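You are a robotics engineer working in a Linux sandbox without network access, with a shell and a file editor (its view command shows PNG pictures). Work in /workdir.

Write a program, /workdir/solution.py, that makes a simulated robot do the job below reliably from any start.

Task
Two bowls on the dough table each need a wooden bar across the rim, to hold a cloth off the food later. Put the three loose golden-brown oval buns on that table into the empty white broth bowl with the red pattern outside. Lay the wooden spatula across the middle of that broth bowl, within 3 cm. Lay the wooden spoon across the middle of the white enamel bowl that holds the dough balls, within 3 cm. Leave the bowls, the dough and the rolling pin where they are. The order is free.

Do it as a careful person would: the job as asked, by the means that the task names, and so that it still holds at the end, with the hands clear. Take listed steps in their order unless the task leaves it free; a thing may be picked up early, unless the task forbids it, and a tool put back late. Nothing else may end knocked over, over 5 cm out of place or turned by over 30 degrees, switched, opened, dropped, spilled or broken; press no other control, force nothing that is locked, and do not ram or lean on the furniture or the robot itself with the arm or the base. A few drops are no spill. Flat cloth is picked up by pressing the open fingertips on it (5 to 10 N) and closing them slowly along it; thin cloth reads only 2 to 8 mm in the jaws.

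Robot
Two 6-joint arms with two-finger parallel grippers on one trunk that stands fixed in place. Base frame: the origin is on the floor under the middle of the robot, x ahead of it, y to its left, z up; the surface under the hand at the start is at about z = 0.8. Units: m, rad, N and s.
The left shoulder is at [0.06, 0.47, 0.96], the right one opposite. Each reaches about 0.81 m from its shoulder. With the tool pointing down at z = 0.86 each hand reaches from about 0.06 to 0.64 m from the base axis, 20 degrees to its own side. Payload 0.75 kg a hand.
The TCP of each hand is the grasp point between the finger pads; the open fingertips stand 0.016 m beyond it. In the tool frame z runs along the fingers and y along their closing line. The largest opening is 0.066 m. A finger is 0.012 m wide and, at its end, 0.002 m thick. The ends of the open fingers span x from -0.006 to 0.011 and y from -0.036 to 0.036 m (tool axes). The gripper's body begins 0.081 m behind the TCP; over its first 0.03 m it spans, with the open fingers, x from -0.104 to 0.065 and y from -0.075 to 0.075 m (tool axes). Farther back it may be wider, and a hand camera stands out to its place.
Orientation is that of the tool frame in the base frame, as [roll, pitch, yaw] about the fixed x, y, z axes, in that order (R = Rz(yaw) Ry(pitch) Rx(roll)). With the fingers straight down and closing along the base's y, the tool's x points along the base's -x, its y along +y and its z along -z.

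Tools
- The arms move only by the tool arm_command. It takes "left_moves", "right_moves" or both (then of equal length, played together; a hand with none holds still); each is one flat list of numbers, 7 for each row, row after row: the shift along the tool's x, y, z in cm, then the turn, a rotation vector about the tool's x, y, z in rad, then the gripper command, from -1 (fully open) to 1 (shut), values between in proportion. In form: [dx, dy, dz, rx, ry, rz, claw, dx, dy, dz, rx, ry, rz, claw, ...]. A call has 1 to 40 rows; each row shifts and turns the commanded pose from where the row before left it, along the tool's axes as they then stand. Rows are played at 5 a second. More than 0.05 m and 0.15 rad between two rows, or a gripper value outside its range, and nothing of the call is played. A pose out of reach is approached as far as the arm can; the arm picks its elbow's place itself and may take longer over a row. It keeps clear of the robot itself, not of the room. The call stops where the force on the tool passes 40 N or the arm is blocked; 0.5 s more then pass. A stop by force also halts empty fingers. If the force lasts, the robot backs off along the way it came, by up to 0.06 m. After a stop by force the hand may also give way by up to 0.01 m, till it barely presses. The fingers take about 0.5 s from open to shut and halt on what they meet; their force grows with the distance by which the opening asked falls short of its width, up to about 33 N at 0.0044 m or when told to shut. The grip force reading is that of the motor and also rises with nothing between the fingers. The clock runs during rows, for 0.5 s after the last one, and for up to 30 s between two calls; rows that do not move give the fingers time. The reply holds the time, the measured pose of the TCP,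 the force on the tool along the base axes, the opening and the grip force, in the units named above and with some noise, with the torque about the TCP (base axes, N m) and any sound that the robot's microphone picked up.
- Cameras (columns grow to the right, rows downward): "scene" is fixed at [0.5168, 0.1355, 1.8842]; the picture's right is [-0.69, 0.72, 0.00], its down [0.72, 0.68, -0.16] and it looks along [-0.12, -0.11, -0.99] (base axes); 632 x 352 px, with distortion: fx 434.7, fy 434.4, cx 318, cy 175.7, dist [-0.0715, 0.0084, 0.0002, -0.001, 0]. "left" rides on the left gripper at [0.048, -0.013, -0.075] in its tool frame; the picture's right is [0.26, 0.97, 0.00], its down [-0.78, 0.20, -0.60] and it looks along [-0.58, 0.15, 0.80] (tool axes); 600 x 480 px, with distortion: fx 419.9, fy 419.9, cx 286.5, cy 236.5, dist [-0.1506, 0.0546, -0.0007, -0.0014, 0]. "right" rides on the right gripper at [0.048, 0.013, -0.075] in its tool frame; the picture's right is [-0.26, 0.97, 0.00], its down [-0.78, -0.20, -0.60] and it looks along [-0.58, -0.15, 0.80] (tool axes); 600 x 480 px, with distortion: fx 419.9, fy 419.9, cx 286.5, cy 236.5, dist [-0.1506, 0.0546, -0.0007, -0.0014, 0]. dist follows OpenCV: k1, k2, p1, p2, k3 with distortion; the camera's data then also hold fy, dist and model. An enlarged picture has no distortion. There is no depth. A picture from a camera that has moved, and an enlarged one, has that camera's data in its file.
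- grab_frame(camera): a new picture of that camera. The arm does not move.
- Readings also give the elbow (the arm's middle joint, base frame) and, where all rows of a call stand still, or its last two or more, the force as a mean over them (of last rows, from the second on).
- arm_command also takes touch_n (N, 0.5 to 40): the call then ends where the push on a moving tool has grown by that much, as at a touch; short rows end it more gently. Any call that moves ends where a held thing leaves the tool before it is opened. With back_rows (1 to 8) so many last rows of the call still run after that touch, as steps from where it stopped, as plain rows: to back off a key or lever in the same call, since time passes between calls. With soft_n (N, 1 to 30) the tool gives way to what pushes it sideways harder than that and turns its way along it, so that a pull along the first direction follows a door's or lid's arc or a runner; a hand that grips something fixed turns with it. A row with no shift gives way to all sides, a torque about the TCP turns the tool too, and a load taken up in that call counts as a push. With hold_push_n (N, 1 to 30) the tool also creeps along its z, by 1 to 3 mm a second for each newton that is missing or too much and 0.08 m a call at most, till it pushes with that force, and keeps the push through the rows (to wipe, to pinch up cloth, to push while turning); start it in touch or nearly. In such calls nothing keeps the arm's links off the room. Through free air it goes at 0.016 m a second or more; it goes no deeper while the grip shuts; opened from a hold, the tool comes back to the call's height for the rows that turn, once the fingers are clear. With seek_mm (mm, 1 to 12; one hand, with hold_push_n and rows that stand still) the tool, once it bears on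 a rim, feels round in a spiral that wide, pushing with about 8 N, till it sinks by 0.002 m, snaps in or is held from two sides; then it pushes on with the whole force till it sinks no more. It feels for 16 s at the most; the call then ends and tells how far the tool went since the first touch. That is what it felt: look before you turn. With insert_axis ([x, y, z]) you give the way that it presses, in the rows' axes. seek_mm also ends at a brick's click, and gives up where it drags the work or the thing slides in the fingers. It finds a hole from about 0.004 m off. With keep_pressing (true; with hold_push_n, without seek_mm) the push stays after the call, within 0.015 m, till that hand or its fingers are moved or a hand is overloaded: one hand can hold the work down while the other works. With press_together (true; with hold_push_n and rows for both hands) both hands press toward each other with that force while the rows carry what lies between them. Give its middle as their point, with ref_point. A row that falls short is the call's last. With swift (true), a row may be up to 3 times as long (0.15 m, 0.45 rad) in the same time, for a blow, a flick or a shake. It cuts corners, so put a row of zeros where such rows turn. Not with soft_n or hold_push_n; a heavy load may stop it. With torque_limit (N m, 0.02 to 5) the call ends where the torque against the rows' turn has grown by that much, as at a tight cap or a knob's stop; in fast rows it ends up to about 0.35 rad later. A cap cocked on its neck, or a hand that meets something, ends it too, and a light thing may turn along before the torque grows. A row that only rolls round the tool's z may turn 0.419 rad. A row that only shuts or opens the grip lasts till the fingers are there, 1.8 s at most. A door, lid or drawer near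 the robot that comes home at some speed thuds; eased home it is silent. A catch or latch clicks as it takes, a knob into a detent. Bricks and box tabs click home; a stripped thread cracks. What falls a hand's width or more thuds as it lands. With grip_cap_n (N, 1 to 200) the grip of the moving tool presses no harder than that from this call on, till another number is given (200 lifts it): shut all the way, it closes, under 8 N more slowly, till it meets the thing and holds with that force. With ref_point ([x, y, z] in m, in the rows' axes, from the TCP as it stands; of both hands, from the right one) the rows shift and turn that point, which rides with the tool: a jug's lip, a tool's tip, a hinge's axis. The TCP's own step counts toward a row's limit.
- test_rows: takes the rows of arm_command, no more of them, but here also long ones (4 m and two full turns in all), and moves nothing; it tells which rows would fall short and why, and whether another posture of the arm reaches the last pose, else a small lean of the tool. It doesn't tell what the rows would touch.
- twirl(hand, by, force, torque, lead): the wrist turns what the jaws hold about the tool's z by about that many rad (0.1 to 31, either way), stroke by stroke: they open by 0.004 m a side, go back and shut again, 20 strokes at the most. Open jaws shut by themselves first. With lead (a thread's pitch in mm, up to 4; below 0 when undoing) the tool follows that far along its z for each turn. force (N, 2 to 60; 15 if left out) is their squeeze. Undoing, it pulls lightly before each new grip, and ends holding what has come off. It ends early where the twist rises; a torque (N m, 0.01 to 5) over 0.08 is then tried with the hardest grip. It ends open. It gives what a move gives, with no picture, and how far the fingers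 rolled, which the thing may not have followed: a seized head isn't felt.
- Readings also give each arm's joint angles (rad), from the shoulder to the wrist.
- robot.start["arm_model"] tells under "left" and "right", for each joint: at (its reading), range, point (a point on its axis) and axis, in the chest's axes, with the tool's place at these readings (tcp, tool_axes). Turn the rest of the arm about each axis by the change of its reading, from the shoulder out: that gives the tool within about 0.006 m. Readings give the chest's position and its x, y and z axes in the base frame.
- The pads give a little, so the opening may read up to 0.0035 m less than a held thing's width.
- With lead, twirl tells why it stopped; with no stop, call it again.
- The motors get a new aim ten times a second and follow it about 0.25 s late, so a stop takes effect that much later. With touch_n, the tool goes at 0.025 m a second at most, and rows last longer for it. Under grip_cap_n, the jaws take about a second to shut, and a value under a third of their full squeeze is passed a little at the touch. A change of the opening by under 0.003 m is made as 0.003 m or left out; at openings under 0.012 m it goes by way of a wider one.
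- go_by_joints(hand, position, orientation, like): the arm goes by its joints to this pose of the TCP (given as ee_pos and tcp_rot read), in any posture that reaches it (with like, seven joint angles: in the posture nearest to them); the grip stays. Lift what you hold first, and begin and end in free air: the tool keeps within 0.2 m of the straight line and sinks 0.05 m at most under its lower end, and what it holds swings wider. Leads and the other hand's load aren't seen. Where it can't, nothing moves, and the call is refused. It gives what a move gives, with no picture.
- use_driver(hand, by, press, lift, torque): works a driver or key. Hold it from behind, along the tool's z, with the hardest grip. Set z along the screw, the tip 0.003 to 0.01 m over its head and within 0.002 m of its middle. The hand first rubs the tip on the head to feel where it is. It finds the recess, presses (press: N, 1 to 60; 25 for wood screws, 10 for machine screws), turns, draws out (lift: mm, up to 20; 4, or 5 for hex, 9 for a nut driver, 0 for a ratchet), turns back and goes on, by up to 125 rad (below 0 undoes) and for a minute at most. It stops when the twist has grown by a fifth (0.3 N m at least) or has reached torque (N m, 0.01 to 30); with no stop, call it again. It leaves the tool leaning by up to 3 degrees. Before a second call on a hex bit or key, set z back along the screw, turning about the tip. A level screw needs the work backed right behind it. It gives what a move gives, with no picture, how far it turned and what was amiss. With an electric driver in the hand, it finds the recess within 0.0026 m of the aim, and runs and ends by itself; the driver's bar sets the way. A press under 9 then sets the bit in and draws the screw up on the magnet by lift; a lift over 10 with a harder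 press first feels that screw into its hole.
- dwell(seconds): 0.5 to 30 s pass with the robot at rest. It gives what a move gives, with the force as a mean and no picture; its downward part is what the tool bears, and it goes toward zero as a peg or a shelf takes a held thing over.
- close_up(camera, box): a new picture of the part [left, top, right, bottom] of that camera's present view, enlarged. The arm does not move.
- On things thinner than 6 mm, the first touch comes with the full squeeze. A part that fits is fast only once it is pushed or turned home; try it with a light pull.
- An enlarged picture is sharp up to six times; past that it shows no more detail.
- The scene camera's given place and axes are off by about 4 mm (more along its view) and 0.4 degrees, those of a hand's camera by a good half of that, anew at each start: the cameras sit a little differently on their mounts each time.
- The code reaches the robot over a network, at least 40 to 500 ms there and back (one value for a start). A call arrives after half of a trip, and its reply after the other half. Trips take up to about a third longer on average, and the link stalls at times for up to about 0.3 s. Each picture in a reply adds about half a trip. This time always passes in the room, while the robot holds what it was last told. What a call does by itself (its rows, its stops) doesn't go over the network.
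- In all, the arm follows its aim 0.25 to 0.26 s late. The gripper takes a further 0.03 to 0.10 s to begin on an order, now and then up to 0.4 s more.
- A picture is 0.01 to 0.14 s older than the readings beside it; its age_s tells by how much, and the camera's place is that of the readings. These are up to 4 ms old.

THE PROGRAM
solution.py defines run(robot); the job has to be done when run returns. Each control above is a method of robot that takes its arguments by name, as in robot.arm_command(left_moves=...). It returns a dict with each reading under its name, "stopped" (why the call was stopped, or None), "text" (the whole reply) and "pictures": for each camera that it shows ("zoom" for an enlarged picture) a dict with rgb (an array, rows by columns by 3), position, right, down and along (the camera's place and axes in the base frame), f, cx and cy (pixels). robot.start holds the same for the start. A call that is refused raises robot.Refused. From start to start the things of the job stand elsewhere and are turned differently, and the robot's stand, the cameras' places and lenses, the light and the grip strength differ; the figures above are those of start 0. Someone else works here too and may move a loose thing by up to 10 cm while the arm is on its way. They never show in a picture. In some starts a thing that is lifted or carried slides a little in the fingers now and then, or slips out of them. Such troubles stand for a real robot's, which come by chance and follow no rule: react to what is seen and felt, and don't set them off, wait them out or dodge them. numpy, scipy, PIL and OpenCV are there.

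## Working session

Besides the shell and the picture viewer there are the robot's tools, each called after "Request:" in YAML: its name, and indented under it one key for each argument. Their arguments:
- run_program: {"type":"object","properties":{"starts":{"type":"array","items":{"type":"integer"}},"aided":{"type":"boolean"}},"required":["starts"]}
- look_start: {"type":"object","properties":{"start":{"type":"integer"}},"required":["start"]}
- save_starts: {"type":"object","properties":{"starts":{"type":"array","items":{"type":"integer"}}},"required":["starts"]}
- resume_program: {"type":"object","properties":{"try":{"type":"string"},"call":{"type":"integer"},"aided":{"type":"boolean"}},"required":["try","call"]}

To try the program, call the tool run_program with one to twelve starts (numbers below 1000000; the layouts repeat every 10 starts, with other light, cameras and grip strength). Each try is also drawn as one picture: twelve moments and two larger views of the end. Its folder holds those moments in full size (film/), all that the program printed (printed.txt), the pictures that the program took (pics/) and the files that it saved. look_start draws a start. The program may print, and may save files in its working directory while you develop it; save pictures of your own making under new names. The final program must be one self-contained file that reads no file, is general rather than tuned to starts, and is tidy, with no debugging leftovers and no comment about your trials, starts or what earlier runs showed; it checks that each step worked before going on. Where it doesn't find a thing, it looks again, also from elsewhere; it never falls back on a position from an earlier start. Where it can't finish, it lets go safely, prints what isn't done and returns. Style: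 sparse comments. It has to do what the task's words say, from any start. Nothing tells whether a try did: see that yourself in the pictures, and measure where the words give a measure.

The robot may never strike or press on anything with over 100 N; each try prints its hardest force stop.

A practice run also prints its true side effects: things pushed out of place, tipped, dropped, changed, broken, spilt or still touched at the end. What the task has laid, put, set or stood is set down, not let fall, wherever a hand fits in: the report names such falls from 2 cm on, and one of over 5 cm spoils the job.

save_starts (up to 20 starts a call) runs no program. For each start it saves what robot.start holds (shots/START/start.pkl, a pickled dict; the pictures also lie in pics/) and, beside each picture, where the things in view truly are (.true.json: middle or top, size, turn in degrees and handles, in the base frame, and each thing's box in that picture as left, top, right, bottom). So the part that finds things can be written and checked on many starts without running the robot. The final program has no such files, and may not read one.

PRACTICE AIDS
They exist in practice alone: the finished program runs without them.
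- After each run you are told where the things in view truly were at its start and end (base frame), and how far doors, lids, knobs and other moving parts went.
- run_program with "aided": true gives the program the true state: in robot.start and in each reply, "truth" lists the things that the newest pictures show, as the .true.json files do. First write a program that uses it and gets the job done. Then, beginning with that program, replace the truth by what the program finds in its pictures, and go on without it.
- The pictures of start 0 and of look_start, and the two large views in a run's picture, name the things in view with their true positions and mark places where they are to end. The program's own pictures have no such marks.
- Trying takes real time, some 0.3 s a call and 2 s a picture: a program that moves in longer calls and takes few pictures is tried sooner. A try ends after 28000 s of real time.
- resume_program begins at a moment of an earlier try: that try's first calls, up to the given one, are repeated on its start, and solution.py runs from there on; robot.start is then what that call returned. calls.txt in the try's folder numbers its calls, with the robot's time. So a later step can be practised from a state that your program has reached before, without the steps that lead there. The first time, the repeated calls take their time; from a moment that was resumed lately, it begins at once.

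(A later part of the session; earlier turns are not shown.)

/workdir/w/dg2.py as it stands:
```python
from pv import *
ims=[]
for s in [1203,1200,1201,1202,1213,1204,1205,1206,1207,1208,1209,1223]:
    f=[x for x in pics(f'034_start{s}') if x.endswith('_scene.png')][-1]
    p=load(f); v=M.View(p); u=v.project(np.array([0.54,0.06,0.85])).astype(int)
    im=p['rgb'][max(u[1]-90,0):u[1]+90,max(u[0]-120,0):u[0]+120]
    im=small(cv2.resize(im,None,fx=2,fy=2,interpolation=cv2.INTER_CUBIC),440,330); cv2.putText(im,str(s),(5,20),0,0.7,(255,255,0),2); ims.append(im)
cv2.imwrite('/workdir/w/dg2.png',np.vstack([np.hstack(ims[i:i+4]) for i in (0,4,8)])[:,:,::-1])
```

Request:
run_program:
  starts: [2310,2311,2312,2313,2314,2315,2316,2317,2318,2319,2327,2338]

```text
start 2310: the program ran to its end; ended at 291 s after 249 calls; force stops 0; side effects: none; picture: runs/035_start2310/film.png
truly, at the start (base frame, m): baursak middle [0.321, 0.209, 0.814], turned -10.0 degrees; broth bowl middle [0.5, 0.16, 0.836], turned 90.0 degrees; baursak middle [0.366, 0.0, 0.814], turned -35.0 degrees; baursak middle [0.373, 0.066, 0.814], turned 1.0 degrees; wooden spoon middle [0.444, -0.303, 0.808], turned 180.0 degrees; enamel bowl middle [0.53, -0.06, 0.835], turned 90.0 degrees; wooden spatula middle [0.412, 0.32, 0.806], turned -180.0 degrees; chilled dough ball middle [0.487, -0.085, 0.821], turned 90.0 degrees; chilled dough ball middle [0.53, -0.025, 0.82], turned 90.0 degrees; chilled dough ball middle [0.573, -0.085, 0.822], turned 90.0 degrees; rolling pin middle [0.625, 0.24, 0.824], turned -90.0 degrees
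truly, at the end (base frame, m): baursak middle [0.515, 0.151, 0.822], turned -8.0 degrees; broth bowl middle [0.5, 0.16, 0.836], turned 90.0 degrees; baursak middle [0.478, 0.139, 0.835], turned 55.0 degrees; baursak middle [0.484, 0.178, 0.824], turned 68.0 degrees; wooden spoon middle [0.531, -0.062, 0.878], turned -169.0 degrees; enamel bowl middle [0.53, -0.06, 0.835], turned 90.0 degrees; wooden spatula middle [0.506, 0.16, 0.877], turned 180.0 degrees
truly, parts that move: rusk mill crank turns from 0 (shut) to 360 (open) degrees: 0 at the start, 0 to 0 on the way, 0 at the end; wafer iron switch turns from -12 (shut) to 12 (open) degrees: -12 at the start, -12 to -12 on the way, -12 at the end; dough roller crank turns from 0 (shut) to 360 (open) degrees: -0 at the start, -0 to -0 on the way, -0 at the end
again: it slipped out of the fingers
again: it slipped out of the fingers
Done.

start 2311: the program ran to its end; ended at 257 s after 214 calls; force stops 0; side effects: none; picture: runs/035_start2311/film.png
truly, at the start (base frame, m): baursak middle [0.349, 0.148, 0.814], turned 155.0 degrees; broth bowl middle [0.519, 0.222, 0.836], turned 170.0 degrees; baursak middle [0.422, -0.046, 0.814], turned -31.0 degrees; baursak middle [0.381, 0.065, 0.814], turned -121.0 degrees; wooden spoon middle [0.442, -0.259, 0.808], turned 180.0 degrees; enamel bowl middle [0.58, -0.06, 0.835], turned 90.0 degrees; wooden spatula middle [0.438, 0.415, 0.806], turned -180.0 degrees; chilled dough ball middle [0.537, -0.085, 0.821], turned 90.0 degrees; chilled dough ball middle [0.58, -0.025, 0.82], turned 90.0 degrees; chilled dough ball middle [0.623, -0.085, 0.822], turned 90.0 degrees
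truly, at the end (base frame, m): baursak middle [0.526, 0.204, 0.823], turned 137.0 degrees; broth bowl middle [0.519, 0.221, 0.836], turned 169.0 degrees; baursak middle [0.535, 0.243, 0.833], turned 53.0 degrees; baursak middle [0.499, 0.24, 0.826], turned -37.0 degrees; wooden spoon middle [0.585, -0.06, 0.878], turned -167.0 degrees; enamel bowl middle [0.58, -0.06, 0.835], turned 90.0 degrees; wooden spatula middle [0.533, 0.217, 0.877], turned -179.0 degrees
truly, parts that move: wafer iron switch turns from -12 (shut) to 12 (open) degrees: -12 at the start, -12 to -12 on the way, -12 at the end; dough roller crank turns from 0 (shut) to 360 (open) degrees: -0 at the start, -0 to -0 on the way, -0 at the end
Done.

start 2312: the program ran to its end; ended at 245 s after 213 calls; force stops 0; side effects: none; picture: runs/035_start2312/film.png
truly, at the start (base frame, m): baursak middle [0.335, 0.154, 0.814], turned 95.0 degrees; broth bowl middle [0.493, 0.142, 0.836], turned 179.0 degrees; baursak middle [0.312, -0.144, 0.814], turned 69.0 degrees; baursak middle [0.338, 0.057, 0.814], turned 4.0 degrees; wooden spoon middle [0.45, -0.353, 0.808], turned 180.0 degrees; enamel bowl middle [0.53, -0.06, 0.835], turned 90.0 degrees; wooden spatula middle [0.422, 0.313, 0.806], turned -180.0 degrees; chilled dough ball middle [0.487, -0.085, 0.821], turned 90.0 degrees; chilled dough ball middle [0.53, -0.025, 0.82], turned 90.0 degrees; chilled dough ball middle [0.573, -0.085, 0.822], turned 90.0 degrees; rolling pin middle [0.625, 0.24, 0.824], turned -90.0 degrees; lump of dough middle [0.646, -0.243, 0.821]
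truly, at the end (base frame, m): baursak middle [0.508, 0.131, 0.822], turned 108.0 degrees; broth bowl middle [0.493, 0.142, 0.836], turned 178.0 degrees; baursak middle [0.472, 0.123, 0.833], turned 124.0 degrees; baursak middle [0.471, 0.158, 0.825], turned -11.0 degrees; wooden spoon middle [0.533, -0.056, 0.878], turned -165.0 degrees; enamel bowl middle [0.53, -0.06, 0.835], turned 90.0 degrees; wooden spatula middle [0.499, 0.139, 0.877], turned 179.0 degrees
truly, parts that move: dough roller crank turns from 0 (shut) to 360 (open) degrees: -0 at the start, -0 to -0 on the way, -0 at the end; wafer iron switch turns from -12 (shut) to 12 (open) degrees: -12 at the start, -12 to -12 on the way, -12 at the end
Done.

start 2313: the program ran to its end; ended at 327 s after 228 calls; force stops 0; side effects: none; picture: runs/035_start2313/film.png
truly, at the start (base frame, m): baursak middle [0.389, 0.261, 0.814], turned 155.0 degrees; broth bowl middle [0.54, 0.21, 0.836], turned 7.0 degrees; baursak middle [0.355, 0.03, 0.814], turned 6.0 degrees; baursak middle [0.403, 0.139, 0.814], turned 35.0 degrees; wooden spoon middle [0.45, -0.283, 0.808], turned 180.0 degrees; enamel bowl middle [0.58, -0.01, 0.835], turned 90.0 degrees; wooden spatula middle [0.486, 0.455, 0.806], turned -180.0 degrees; chilled dough ball middle [0.537, -0.035, 0.821], turned 90.0 degrees; chilled dough ball middle [0.58, 0.025, 0.82], turned 90.0 degrees; chilled dough ball middle [0.623, -0.035, 0.822], turned 90.0 degrees
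truly, at the end (base frame, m): baursak middle [0.534, 0.199, 0.822], turned 141.0 degrees; broth bowl middle [0.531, 0.208, 0.836], turned 3.0 degrees; baursak middle [0.547, 0.232, 0.834], turned 60.0 degrees; baursak middle [0.502, 0.221, 0.836], turned -20.0 degrees; wooden spoon middle [0.581, -0.007, 0.878], turned -140.0 degrees; enamel bowl middle [0.58, -0.01, 0.835], turned 90.0 degrees; wooden spatula middle [0.538, 0.205, 0.877], turned 179.0 degrees
truly, parts that move: rusk mill crank turns from 0 (shut) to 360 (open) degrees: 0 at the start, 0 to 0 on the way, 0 at the end; wafer iron switch turns from -12 (shut) to 12 (open) degrees: -12 at the start, -12 to -12 on the way, -12 at the end; dough roller crank turns from 0 (shut) to 360 (open) degrees: -0 at the start, -0 to -0 on the way, -0 at the end
again: it slipped out of the fingers
Done.

start 2314: the program ran to its end; ended at 313 s after 202 calls; force stops 0; side effects: none; picture: runs/035_start2314/film.png
truly, at the start (base frame, m): baursak middle [0.405, 0.182, 0.814], turned -14.0 degrees; broth bowl middle [0.55, 0.11, 0.836], turned 90.0 degrees; baursak middle [0.34, 0.049, 0.814], turned 90.0 degrees; baursak middle [0.357, 0.115, 0.814], turned -172.0 degrees; wooden spoon middle [0.587, -0.39, 0.808], turned -180.0 degrees; enamel bowl middle [0.58, -0.11, 0.835], turned 90.0 degrees; wooden spatula middle [0.47, 0.311, 0.806], turned -180.0 degrees; chilled dough ball middle [0.537, -0.135, 0.821], turned 90.0 degrees; chilled dough ball middle [0.58, -0.075, 0.82], turned 90.0 degrees; chilled dough ball middle [0.623, -0.135, 0.822], turned 90.0 degrees
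truly, at the end (base frame, m): baursak middle [0.553, 0.091, 0.823], turned -53.0 degrees; broth bowl middle [0.544, 0.109, 0.836], turned 87.0 degrees; baursak middle [0.563, 0.131, 0.827], turned -160.0 degrees; baursak middle [0.524, 0.12, 0.826], turned 84.0 degrees; wooden spoon middle [0.578, -0.109, 0.878], turned -175.0 degrees; enamel bowl middle [0.58, -0.11, 0.835], turned 90.0 degrees; wooden spatula middle [0.546, 0.108, 0.877], turned 177.0 degrees
truly, parts that move: rusk mill crank turns from 0 (shut) to 360 (open) degrees: 0 at the start, 0 to 0 on the way, 0 at the end; wafer iron switch turns from -12 (shut) to 12 (open) degrees: -12 at the start, -12 to -12 on the way, -12 at the end; wafer iron lid turns from 0 (shut) to 100 (open) degrees: -0 at the start, -0 to -0 on the way, -0 at the end; dough roller crank turns from 0 (shut) to 360 (open) degrees: -0 at the start, -0 to -0 on the way, -0 at the end
Done.

start 2315: the program ran to its end; ended at 273 s after 220 calls; force stops 0; side effects: none; picture: runs/035_start2315/film.png
truly, at the start (base frame, m): baursak middle [0.328, 0.182, 0.814], turned -44.0 degrees; broth bowl middle [0.499, 0.172, 0.836], turned -175.0 degrees; baursak middle [0.325, -0.095, 0.814], turned -96.0 degrees; baursak middle [0.351, 0.102, 0.814], turned -27.0 degrees; wooden spoon middle [0.438, -0.248, 0.808], turned -180.0 degrees; enamel bowl middle [0.53, -0.06, 0.835], turned 90.0 degrees; wooden spatula middle [0.44, 0.332, 0.806], turned -180.0 degrees; chilled dough ball middle [0.487, -0.085, 0.821], turned 90.0 degrees; chilled dough ball middle [0.53, -0.025, 0.82], turned 90.0 degrees; chilled dough ball middle [0.573, -0.085, 0.822], turned 90.0 degrees; rolling pin middle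 [0.625, 0.24, 0.824], turned -90.0 degrees
truly, at the end (base frame, m): baursak middle [0.515, 0.165, 0.822], turned -26.0 degrees; broth bowl middle [0.499, 0.173, 0.836], turned -175.0 degrees; baursak middle [0.473, 0.157, 0.831], turned 19.0 degrees; baursak middle [0.479, 0.193, 0.826], turned -19.0 degrees; wooden spoon middle [0.531, -0.057, 0.878], turned -164.0 degrees; enamel bowl middle [0.53, -0.06, 0.835], turned 90.0 degrees; wooden spatula middle [0.507, 0.168, 0.877], turned 179.0 degrees
truly, parts that move: rusk mill crank turns from 0 (shut) to 360 (open) degrees: 0 at the start, 0 to 0 on the way, 0 at the end; wafer iron switch turns from -12 (shut) to 12 (open) degrees: -12 at the start, -12 to -12 on the way, -12 at the end; dough roller crank turns from 0 (shut) to 360 (open) degrees: -0 at the start, -0 to -0 on the way, -0 at the end
Done.

start 2316: the program ran to its end; ended at 260 s after 219 calls; force stops 0; side effects: none; picture: runs/035_start2316/film.png
truly, at the start (base frame, m): baursak middle [0.323, 0.166, 0.814], turned -169.0 degrees; broth bowl middle [0.5, 0.11, 0.836], turned 90.0 degrees; baursak middle [0.311, -0.054, 0.814], turned 3.0 degrees; baursak middle [0.347, 0.04, 0.814], turned -88.0 degrees; wooden spoon middle [0.412, -0.298, 0.808], turned 180.0 degrees; enamel bowl middle [0.53, -0.11, 0.835], turned 90.0 degrees; wooden spatula middle [0.42, 0.316, 0.806], turned -180.0 degrees; chilled dough ball middle [0.487, -0.135, 0.821], turned 90.0 degrees; chilled dough ball middle [0.53, -0.075, 0.82], turned 90.0 degrees; rolling pin middle [0.625, 0.19, 0.824], turned -90.0 degrees; chilled dough ball middle [0.573, -0.135, 0.822], turned 90.0 degrees
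truly, at the end (base frame, m): baursak middle [0.51, 0.091, 0.823], turned 154.0 degrees; broth bowl middle [0.5, 0.11, 0.836], turned 90.0 degrees; baursak middle [0.518, 0.124, 0.831], turned -3.0 degrees; baursak middle [0.482, 0.125, 0.825], turned -40.0 degrees; wooden spoon middle [0.531, -0.113, 0.878], turned -173.0 degrees; enamel bowl middle [0.53, -0.11, 0.835], turned 90.0 degrees; wooden spatula middle [0.506, 0.105, 0.877], turned 174.0 degrees
truly, parts that move: rusk mill crank turns from 0 (shut) to 360 (open) degrees: 0 at the start, 0 to 0 on the way, 0 at the end; wafer iron switch turns from -12 (shut) to 12 (open) degrees: -12 at the start, -12 to -12 on the way, -12 at the end; dough roller crank turns from 0 (shut) to 360 (open) degrees: -0 at the start, -0 to -0 on the way, -0 at the end
Done.

start 2317: the program ran to its end; ended at 266 s after 219 calls; force stops 0; side effects: none; picture: runs/035_start2317/film.png
truly, at the start (base frame, m): baursak middle [0.369, 0.216, 0.814], turned -79.0 degrees; broth bowl middle [0.542, 0.209, 0.836], turned 180.0 degrees; baursak middle [0.417, -0.049, 0.814], turned -139.0 degrees; baursak middle [0.392, 0.141, 0.814], turned 166.0 degrees; wooden spoon middle [0.445, -0.211, 0.808], turned 180.0 degrees; enamel bowl middle [0.58, -0.01, 0.835], turned 90.0 degrees; wooden spatula middle [0.435, 0.413, 0.806], turned -180.0 degrees; chilled dough ball middle [0.537, -0.035, 0.821], turned 90.0 degrees; chilled dough ball middle [0.58, 0.025, 0.82], turned 90.0 degrees; rolling pin middle [0.675, 0.29, 0.824], turned -90.0 degrees; chilled dough ball middle [0.623, -0.035, 0.822], turned 90.0 degrees
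truly, at the end (base frame, m): baursak middle [0.56, 0.204, 0.823], turned -50.0 degrees; broth bowl middle [0.541, 0.209, 0.836], turned 179.0 degrees; baursak middle [0.527, 0.189, 0.824], turned -69.0 degrees; baursak middle [0.526, 0.23, 0.826], turned -179.0 degrees; wooden spoon middle [0.58, -0.003, 0.878], turned -137.0 degrees; enamel bowl middle [0.58, -0.01, 0.835], turned 90.0 degrees; wooden spatula middle [0.546, 0.208, 0.877], turned -179.0 degrees
truly, parts that move: rusk mill crank turns from 0 (shut) to 360 (open) degrees: 0 at the start, 0 to 0 on the way, 0 at the end; wafer iron switch turns from -12 (shut) to 12 (open) degrees: -12 at the start, -12 to -12 on the way, -12 at the end; dough roller crank turns from 0 (shut) to 360 (open) degrees: -0 at the start, -0 to -0 on the way, -0 at the end
again: the handle is not where it was
Done.

start 2318: the program ran to its end; ended at 305 s after 205 calls; force stops 0; side effects: none; picture: runs/035_start2318/film.png
truly, at the start (base frame, m): baursak middle [0.35, 0.146, 0.814], turned 5.0 degrees; broth bowl middle [0.55, 0.21, 0.836], turned 90.0 degrees; baursak middle [0.43, -0.014, 0.814], turned -85.0 degrees; baursak middle [0.427, 0.255, 0.814], turned 84.0 degrees; wooden spoon middle [0.48, -0.307, 0.808], turned 180.0 degrees; enamel bowl middle [0.58, -0.01, 0.835], turned 90.0 degrees; wooden spatula middle [0.444, 0.331, 0.806], turned -180.0 degrees; chilled dough ball middle [0.537, -0.035, 0.821], turned 90.0 degrees; chilled dough ball middle [0.58, 0.025, 0.82], turned 90.0 degrees; chilled dough ball middle [0.623, -0.035, 0.822], turned 90.0 degrees
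truly, at the end (base frame, m): baursak middle [0.528, 0.225, 0.825], turned 4.0 degrees; broth bowl middle [0.55, 0.213, 0.836], turned 92.0 degrees; baursak middle [0.539, 0.189, 0.831], turned -169.0 degrees; baursak middle [0.568, 0.215, 0.822], turned 91.0 degrees; wooden spoon middle [0.582, -0.009, 0.878], turned -140.0 degrees; enamel bowl middle [0.58, -0.01, 0.835], turned 90.0 degrees; wooden spatula middle [0.556, 0.211, 0.877], turned -180.0 degrees
truly, parts that move: rusk mill crank turns from 0 (shut) to 360 (open) degrees: 0 at the start, 0 to 0 on the way, 0 at the end; wafer iron switch turns from -12 (shut) to 12 (open) degrees: -12 at the start, -12 to -12 on the way, -12 at the end; dough roller crank turns from 0 (shut) to 360 (open) degrees: -0 at the start, -0 to -0 on the way, -0 at the end
Done.

start 2319: the program ran to its end; ended at 270 s after 222 calls; force stops 0; side effects: none; picture: runs/035_start2319/film.png
truly, at the start (base frame, m): baursak middle [0.411, 0.176, 0.814], turned 42.0 degrees; broth bowl middle [0.55, 0.16, 0.836], turned 90.0 degrees; baursak middle [0.416, -0.1, 0.814], turned -54.0 degrees; baursak middle [0.403, 0.086, 0.814], turned 151.0 degrees; wooden spoon middle [0.475, -0.229, 0.808], turned -180.0 degrees; enamel bowl middle [0.58, -0.06, 0.835], turned 90.0 degrees; wooden spatula middle [0.46, 0.407, 0.806], turned -180.0 degrees; chilled dough ball middle [0.537, -0.085, 0.821], turned 90.0 degrees; chilled dough ball middle [0.58, -0.025, 0.82], turned 90.0 degrees; chilled dough ball middle [0.623, -0.085, 0.822], turned 90.0 degrees
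truly, at the end (base frame, m): baursak middle [0.564, 0.153, 0.823], turned -8.0 degrees; broth bowl middle [0.547, 0.163, 0.836], turned 90.0 degrees; baursak middle [0.553, 0.191, 0.829], turned -40.0 degrees; baursak middle [0.524, 0.173, 0.825], turned 162.0 degrees; wooden spoon middle [0.588, -0.059, 0.878], turned -158.0 degrees; enamel bowl middle [0.58, -0.06, 0.835], turned 90.0 degrees; wooden spatula middle [0.554, 0.163, 0.877], turned -176.0 degrees
truly, parts that move: rusk mill crank turns from 0 (shut) to 360 (open) degrees: 0 at the start, 0 to 0 on the way, 0 at the end; wafer iron switch turns from -12 (shut) to 12 (open) degrees: -12 at the start, -12 to -12 on the way, -12 at the end; dough roller crank turns from 0 (shut) to 360 (open) degrees: -0 at the start, -0 to -0 on the way, -0 at the end
Done.

start 2327: the program ran to its end; ended at 344 s after 227 calls; force stops 0; side effects: none; picture: runs/035_start2327/film.png
truly, at the start (base frame, m): baursak middle [0.369, 0.216, 0.814], turned -79.0 degrees; broth bowl middle [0.542, 0.209, 0.836], turned 180.0 degrees; baursak middle [0.417, -0.049, 0.814], turned -139.0 degrees; baursak middle [0.392, 0.141, 0.814], turned 166.0 degrees; wooden spoon middle [0.445, -0.211, 0.808], turned -180.0 degrees; enamel bowl middle [0.58, -0.01, 0.835], turned 90.0 degrees; wooden spatula middle [0.435, 0.413, 0.806], turned -180.0 degrees; chilled dough ball middle [0.537, -0.035, 0.821], turned 90.0 degrees; chilled dough ball middle [0.58, 0.025, 0.82], turned 90.0 degrees; chilled dough ball middle [0.623, -0.035, 0.822], turned 90.0 degrees; rolling pin middle [0.675, 0.29, 0.824], turned -90.0 degrees
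truly, at the end (base frame, m): baursak middle [0.554, 0.2, 0.822], turned -59.0 degrees; broth bowl middle [0.539, 0.212, 0.836], turned 175.0 degrees; baursak middle [0.518, 0.194, 0.825], turned -73.0 degrees; baursak middle [0.525, 0.233, 0.826], turned 174.0 degrees; wooden spoon middle [0.583, -0.01, 0.878], turned -138.0 degrees; enamel bowl middle [0.58, -0.01, 0.835], turned 90.0 degrees; wooden spatula middle [0.545, 0.211, 0.877], turned 176.0 degrees
truly, parts that move: rusk mill crank turns from 0 (shut) to 360 (open) degrees: 0 at the start, 0 to 0 on the way, 0 at the end; dough roller crank turns from 0 (shut) to 360 (open) degrees: -0 at the start, -0 to -0 on the way, -0 at the end; wafer iron switch turns from -12 (shut) to 12 (open) degrees: -12 at the start, -12 to -12 on the way, -12 at the end
again: it slipped out of the fingers
Done.

start 2338: the program ran to its end; ended at 256 s after 209 calls; force stops 0; side effects: none; picture: runs/035_start2338/film.png
truly, at the start (base frame, m): baursak middle [0.35, 0.146, 0.814], turned 5.0 degrees; broth bowl middle [0.55, 0.21, 0.836], turned 90.0 degrees; baursak middle [0.43, -0.014, 0.814], turned -85.0 degrees; baursak middle [0.427, 0.255, 0.814], turned 84.0 degrees; wooden spoon middle [0.48, -0.307, 0.808], turned -180.0 degrees; enamel bowl middle [0.58, -0.01, 0.835], turned 90.0 degrees; wooden spatula middle [0.444, 0.331, 0.806], turned -180.0 degrees; chilled dough ball middle [0.537, -0.035, 0.821], turned 90.0 degrees; chilled dough ball middle [0.58, 0.025, 0.82], turned 90.0 degrees; chilled dough ball middle [0.623, -0.035, 0.822], turned 90.0 degrees
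truly, at the end (base frame, m): baursak middle [0.525, 0.218, 0.825], turned 13.0 degrees; broth bowl middle [0.549, 0.21, 0.836], turned 91.0 degrees; baursak middle [0.543, 0.187, 0.831], turned -152.0 degrees; baursak middle [0.57, 0.214, 0.822], turned 90.0 degrees; wooden spoon middle [0.583, -0.007, 0.878], turned -150.0 degrees; enamel bowl middle [0.58, -0.01, 0.835], turned 90.0 degrees; wooden spatula middle [0.557, 0.207, 0.877], turned 175.0 degrees
truly, parts that move: rusk mill crank turns from 0 (shut) to 360 (open) degrees: 0 at the start, 0 to 0 on the way, 0 at the end; dough roller crank turns from 0 (shut) to 360 (open) degrees: -0 at the start, -0 to -0 on the way, -0 at the end; wafer iron switch turns from -12 (shut) to 12 (open) degrees: -12 at the start, -12 to -12 on the way, -12 at the end
Done.
```

```bash
cd /workdir/w; sed -i 's/\[1203.*1223\]/[2310,2311,2312,2313,2314,2315,2316,2317,2318,2319,2327,2338]/; s/034_start/035_start/' dg2.py; python3 dg2.py; cmp ../solution.py final_v17.py && cmp ../solution.py ../runs/035_start2338/solution.py && cmp ../solution.py ../runs/034_start1203/solution.py && echo same; grep -n "#" ../solution.py; grep -n -i -E "truth|open\(|pickle|json|imwrite|sleep" ../solution.py; cat ../runs/03[45]_start*/printed.txt | sort | uniq -c; python3 -m pyflakes ../solution.py 2>&1 | head
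```

```text
same
20:RIM = {BROTH: (0.0785, 0.873), ENAMEL: (0.107, 0.870)}  # radius, height
22:HALF_WIDTH_MM = {  # along the utensil, from the handle's end to the head
30:NECK = 0.07  # from a utensil's middle toward its head
31:GRASP = {"spatula": 0.028, "spoon": 0.016}  # likewise
32:HEAD_INWARD = {"spatula": 0.007, "spoon": 0.003}  # the rim bears the head, not the neck
37:CONTENTS = 0.835  # about the top of what lies in a bowl
42:EASY_REACH, FULL_REACH = 0.555, 0.59  # shoulder to wrist
43:EASY_TWIST, FULL_TWIST = 1.7, 2.2  # of the wrist
44:SLACK = 0.02  # lost in the joints when they turn from lowering to lifting
55:# Geometry
173:# Seeing
186:        self.credit = 0.5 * np.float32((red < 120) & (red - blue < 30))  # for edges that an arm may hide
328:            hull = cv2.convexHull(np.int32(cells[part_of == part, ::-1]))  # closes over the gloss
332:            stretch = np.hypot(1, 0.6 * np.hypot(*ray[:2]) / ray[2])  # of the dome's far half, seen at a slant
360:# Moving
368:        self.least_width = 0.0  # of what it holds
444:        for _ in range(0 if self.lowering else 4):  # the joints' slack goes first
497:# The job
566:    # Buns
613:        spot = hand.place + 0.04 * heading(bearing(hand.place, self.bowls[BROTH]))  # away from the table's edge
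702:    # Utensils
720:        for half_length in (HALF_LENGTH, HALF_LENGTH - 0.02):  # a tilted one looks shorter
794:            if apart(guess, grasp) < 0.015:  # a look from farther aside is less sure
808:        if pose[2] < TABLE + 0.01 and aside.any():  # a rim may overhang it
848:    # The whole
     24 Done.
      5 again: it slipped out of the fingers
      2 again: something is in the way over the broth bowl
      3 again: the handle is not where it was
python3.13: No module named pyflakes
```

View /workdir/w/dg2.png

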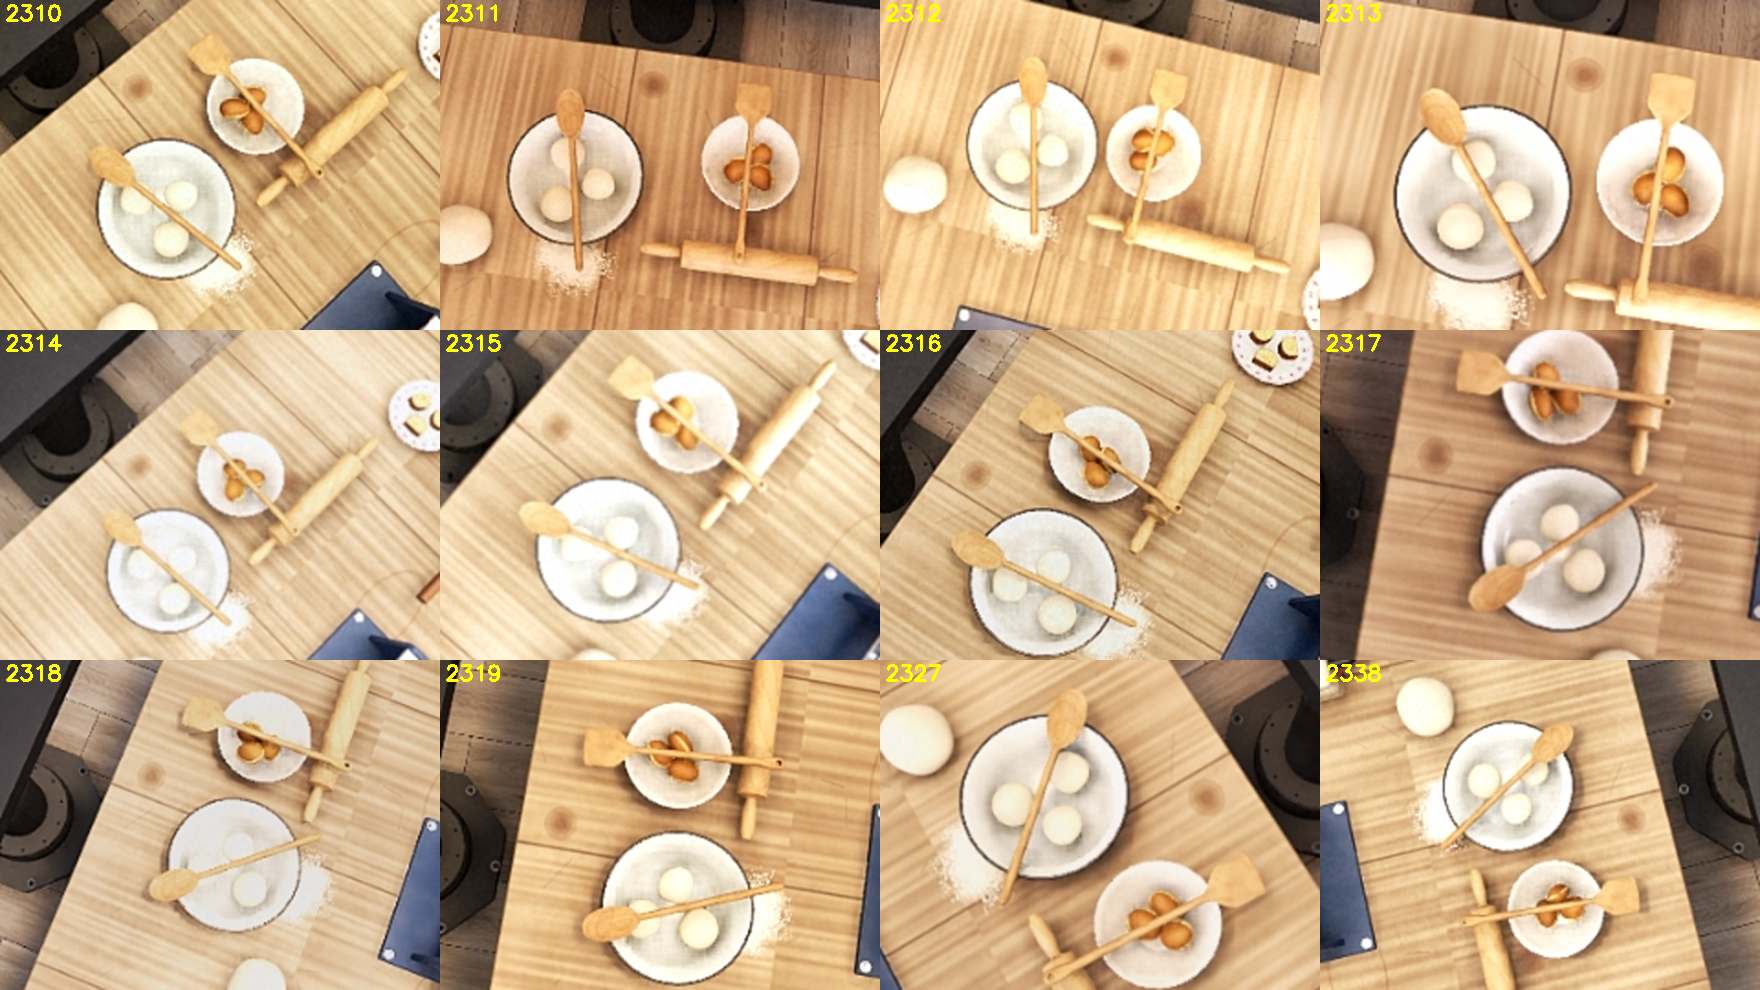

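```bash
cd /workdir/runs; for r in $(ls | cut -d_ -f1 | sort -u); do n=$(ls -d ${r}_* | wc -l); d=$(ls -d ${r}_* | head -1); t=$(cat $d/dev.txt $d/printed.txt 2>/dev/null | grep -c TRUTH); echo "$r n=$n $d truthlines=$t calls=$(wc -l < $d/calls.txt) done=$(cat ${r}_*/printed.txt | grep -c '^Done') notdone=$(cat ${r}_*/printed.txt | grep -c '^Not done') last=$(tail -1 $d/printed.txt | cut -c1-50)"; done
```

```text
002 n=1 002_start0 truthlines=0 calls=5 done=0 notdone=0 last=KeyError: 'box'
003 n=1 003_start0 truthlines=0 calls=22 done=0 notdone=0 last={'stopped': None, 'text': 'left hand would fall sh
004 n=12 004_start1 truthlines=0 calls=16 done=0 notdone=0 last=
005 n=3 005_start0 truthlines=24 calls=109 done=0 notdone=0 last=<run_path>.Retry: the spatula is not in sight
006 n=1 006_start3 truthlines=0 calls=61 done=0 notdone=0 last=
007 n=3 007_start1 truthlines=22 calls=231 done=2 notdone=1 last=Not done: spatula, spoon
008 n=8 008_start20 truthlines=28 calls=206 done=5 notdone=3 last=Done.
010 n=6 010_start107 truthlines=22 calls=188 done=6 notdone=0 last=Done.
011 n=6 011_start40 truthlines=23 calls=365 done=2 notdone=4 last=Not done: buns
012 n=3 012_start52 truthlines=21 calls=240 done=3 notdone=0 last=Done.
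013 n=10 013_start200 truthlines=27 calls=236 done=10 notdone=0 last=Done.
014 n=12 014_start310 truthlines=0 calls=210 done=12 notdone=0 last=Done.
015 n=3 015_start314 truthlines=23 calls=201 done=3 notdone=0 last=Done.
016 n=1 016_start315 truthlines=0 calls=204 done=0 notdone=0 last=[('broth bowl', [0.499, 0.172, 0.836], -175.0), ('
017 n=1 017_start315 truthlines=0 calls=205 done=0 notdone=0 last=[('broth bowl', [0.499, 0.172, 0.836], -175.0), ('
018 n=1 018_start315 truthlines=0 calls=206 done=0 notdone=0 last=[('broth bowl', [0.499, 0.172, 0.836], -175.0), ('
019 n=1 019_start315 truthlines=0 calls=207 done=0 notdone=0 last=[('broth bowl', [0.499, 0.172, 0.836], -175.0), ('
020 n=10 020_start420 truthlines=24 calls=230 done=10 notdone=0 last=Done.
021 n=1 021_start428 truthlines=0 calls=182 done=0 notdone=0 last=KeyError: 'scene'
022 n=1 022_start428 truthlines=13 calls=244 done=1 notdone=0 last=Done.
023 n=1 023_start316 truthlines=10 calls=232 done=1 notdone=0 last=Done.
024 n=1 024_start315 truthlines=11 calls=235 done=1 notdone=0 last=Done.
025 n=12 025_start530 truthlines=23 calls=217 done=12 notdone=0 last=Done.
026 n=12 026_start1000 truthlines=0 calls=205 done=11 notdone=1 last=Done.
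027 n=1 027_start1013 truthlines=10 calls=276 done=0 notdone=1 last=Not done: spoon
028 n=1 028_start1013 truthlines=9 calls=308 done=0 notdone=1 last=Not done: spoon
029 n=1 029_start1013 truthlines=11 calls=227 done=1 notdone=0 last=Done.
030 n=1 030_start1013 truthlines=10 calls=287 done=1 notdone=0 last=Done.
031 n=12 031_start1100 truthlines=0 calls=217 done=11 notdone=1 last=Done.
032 n=1 032_start1113 truthlines=0 calls=201 done=1 notdone=0 last=Done.
033 n=1 033_start1113 truthlines=0 calls=257 done=1 notdone=0 last=Done.
034 n=12 034_start1200 truthlines=0 calls=219 done=12 notdone=0 last=Done.
035 n=12 035_start2310 truthlines=0 calls=249 done=12 notdone=0 last=Done.
```

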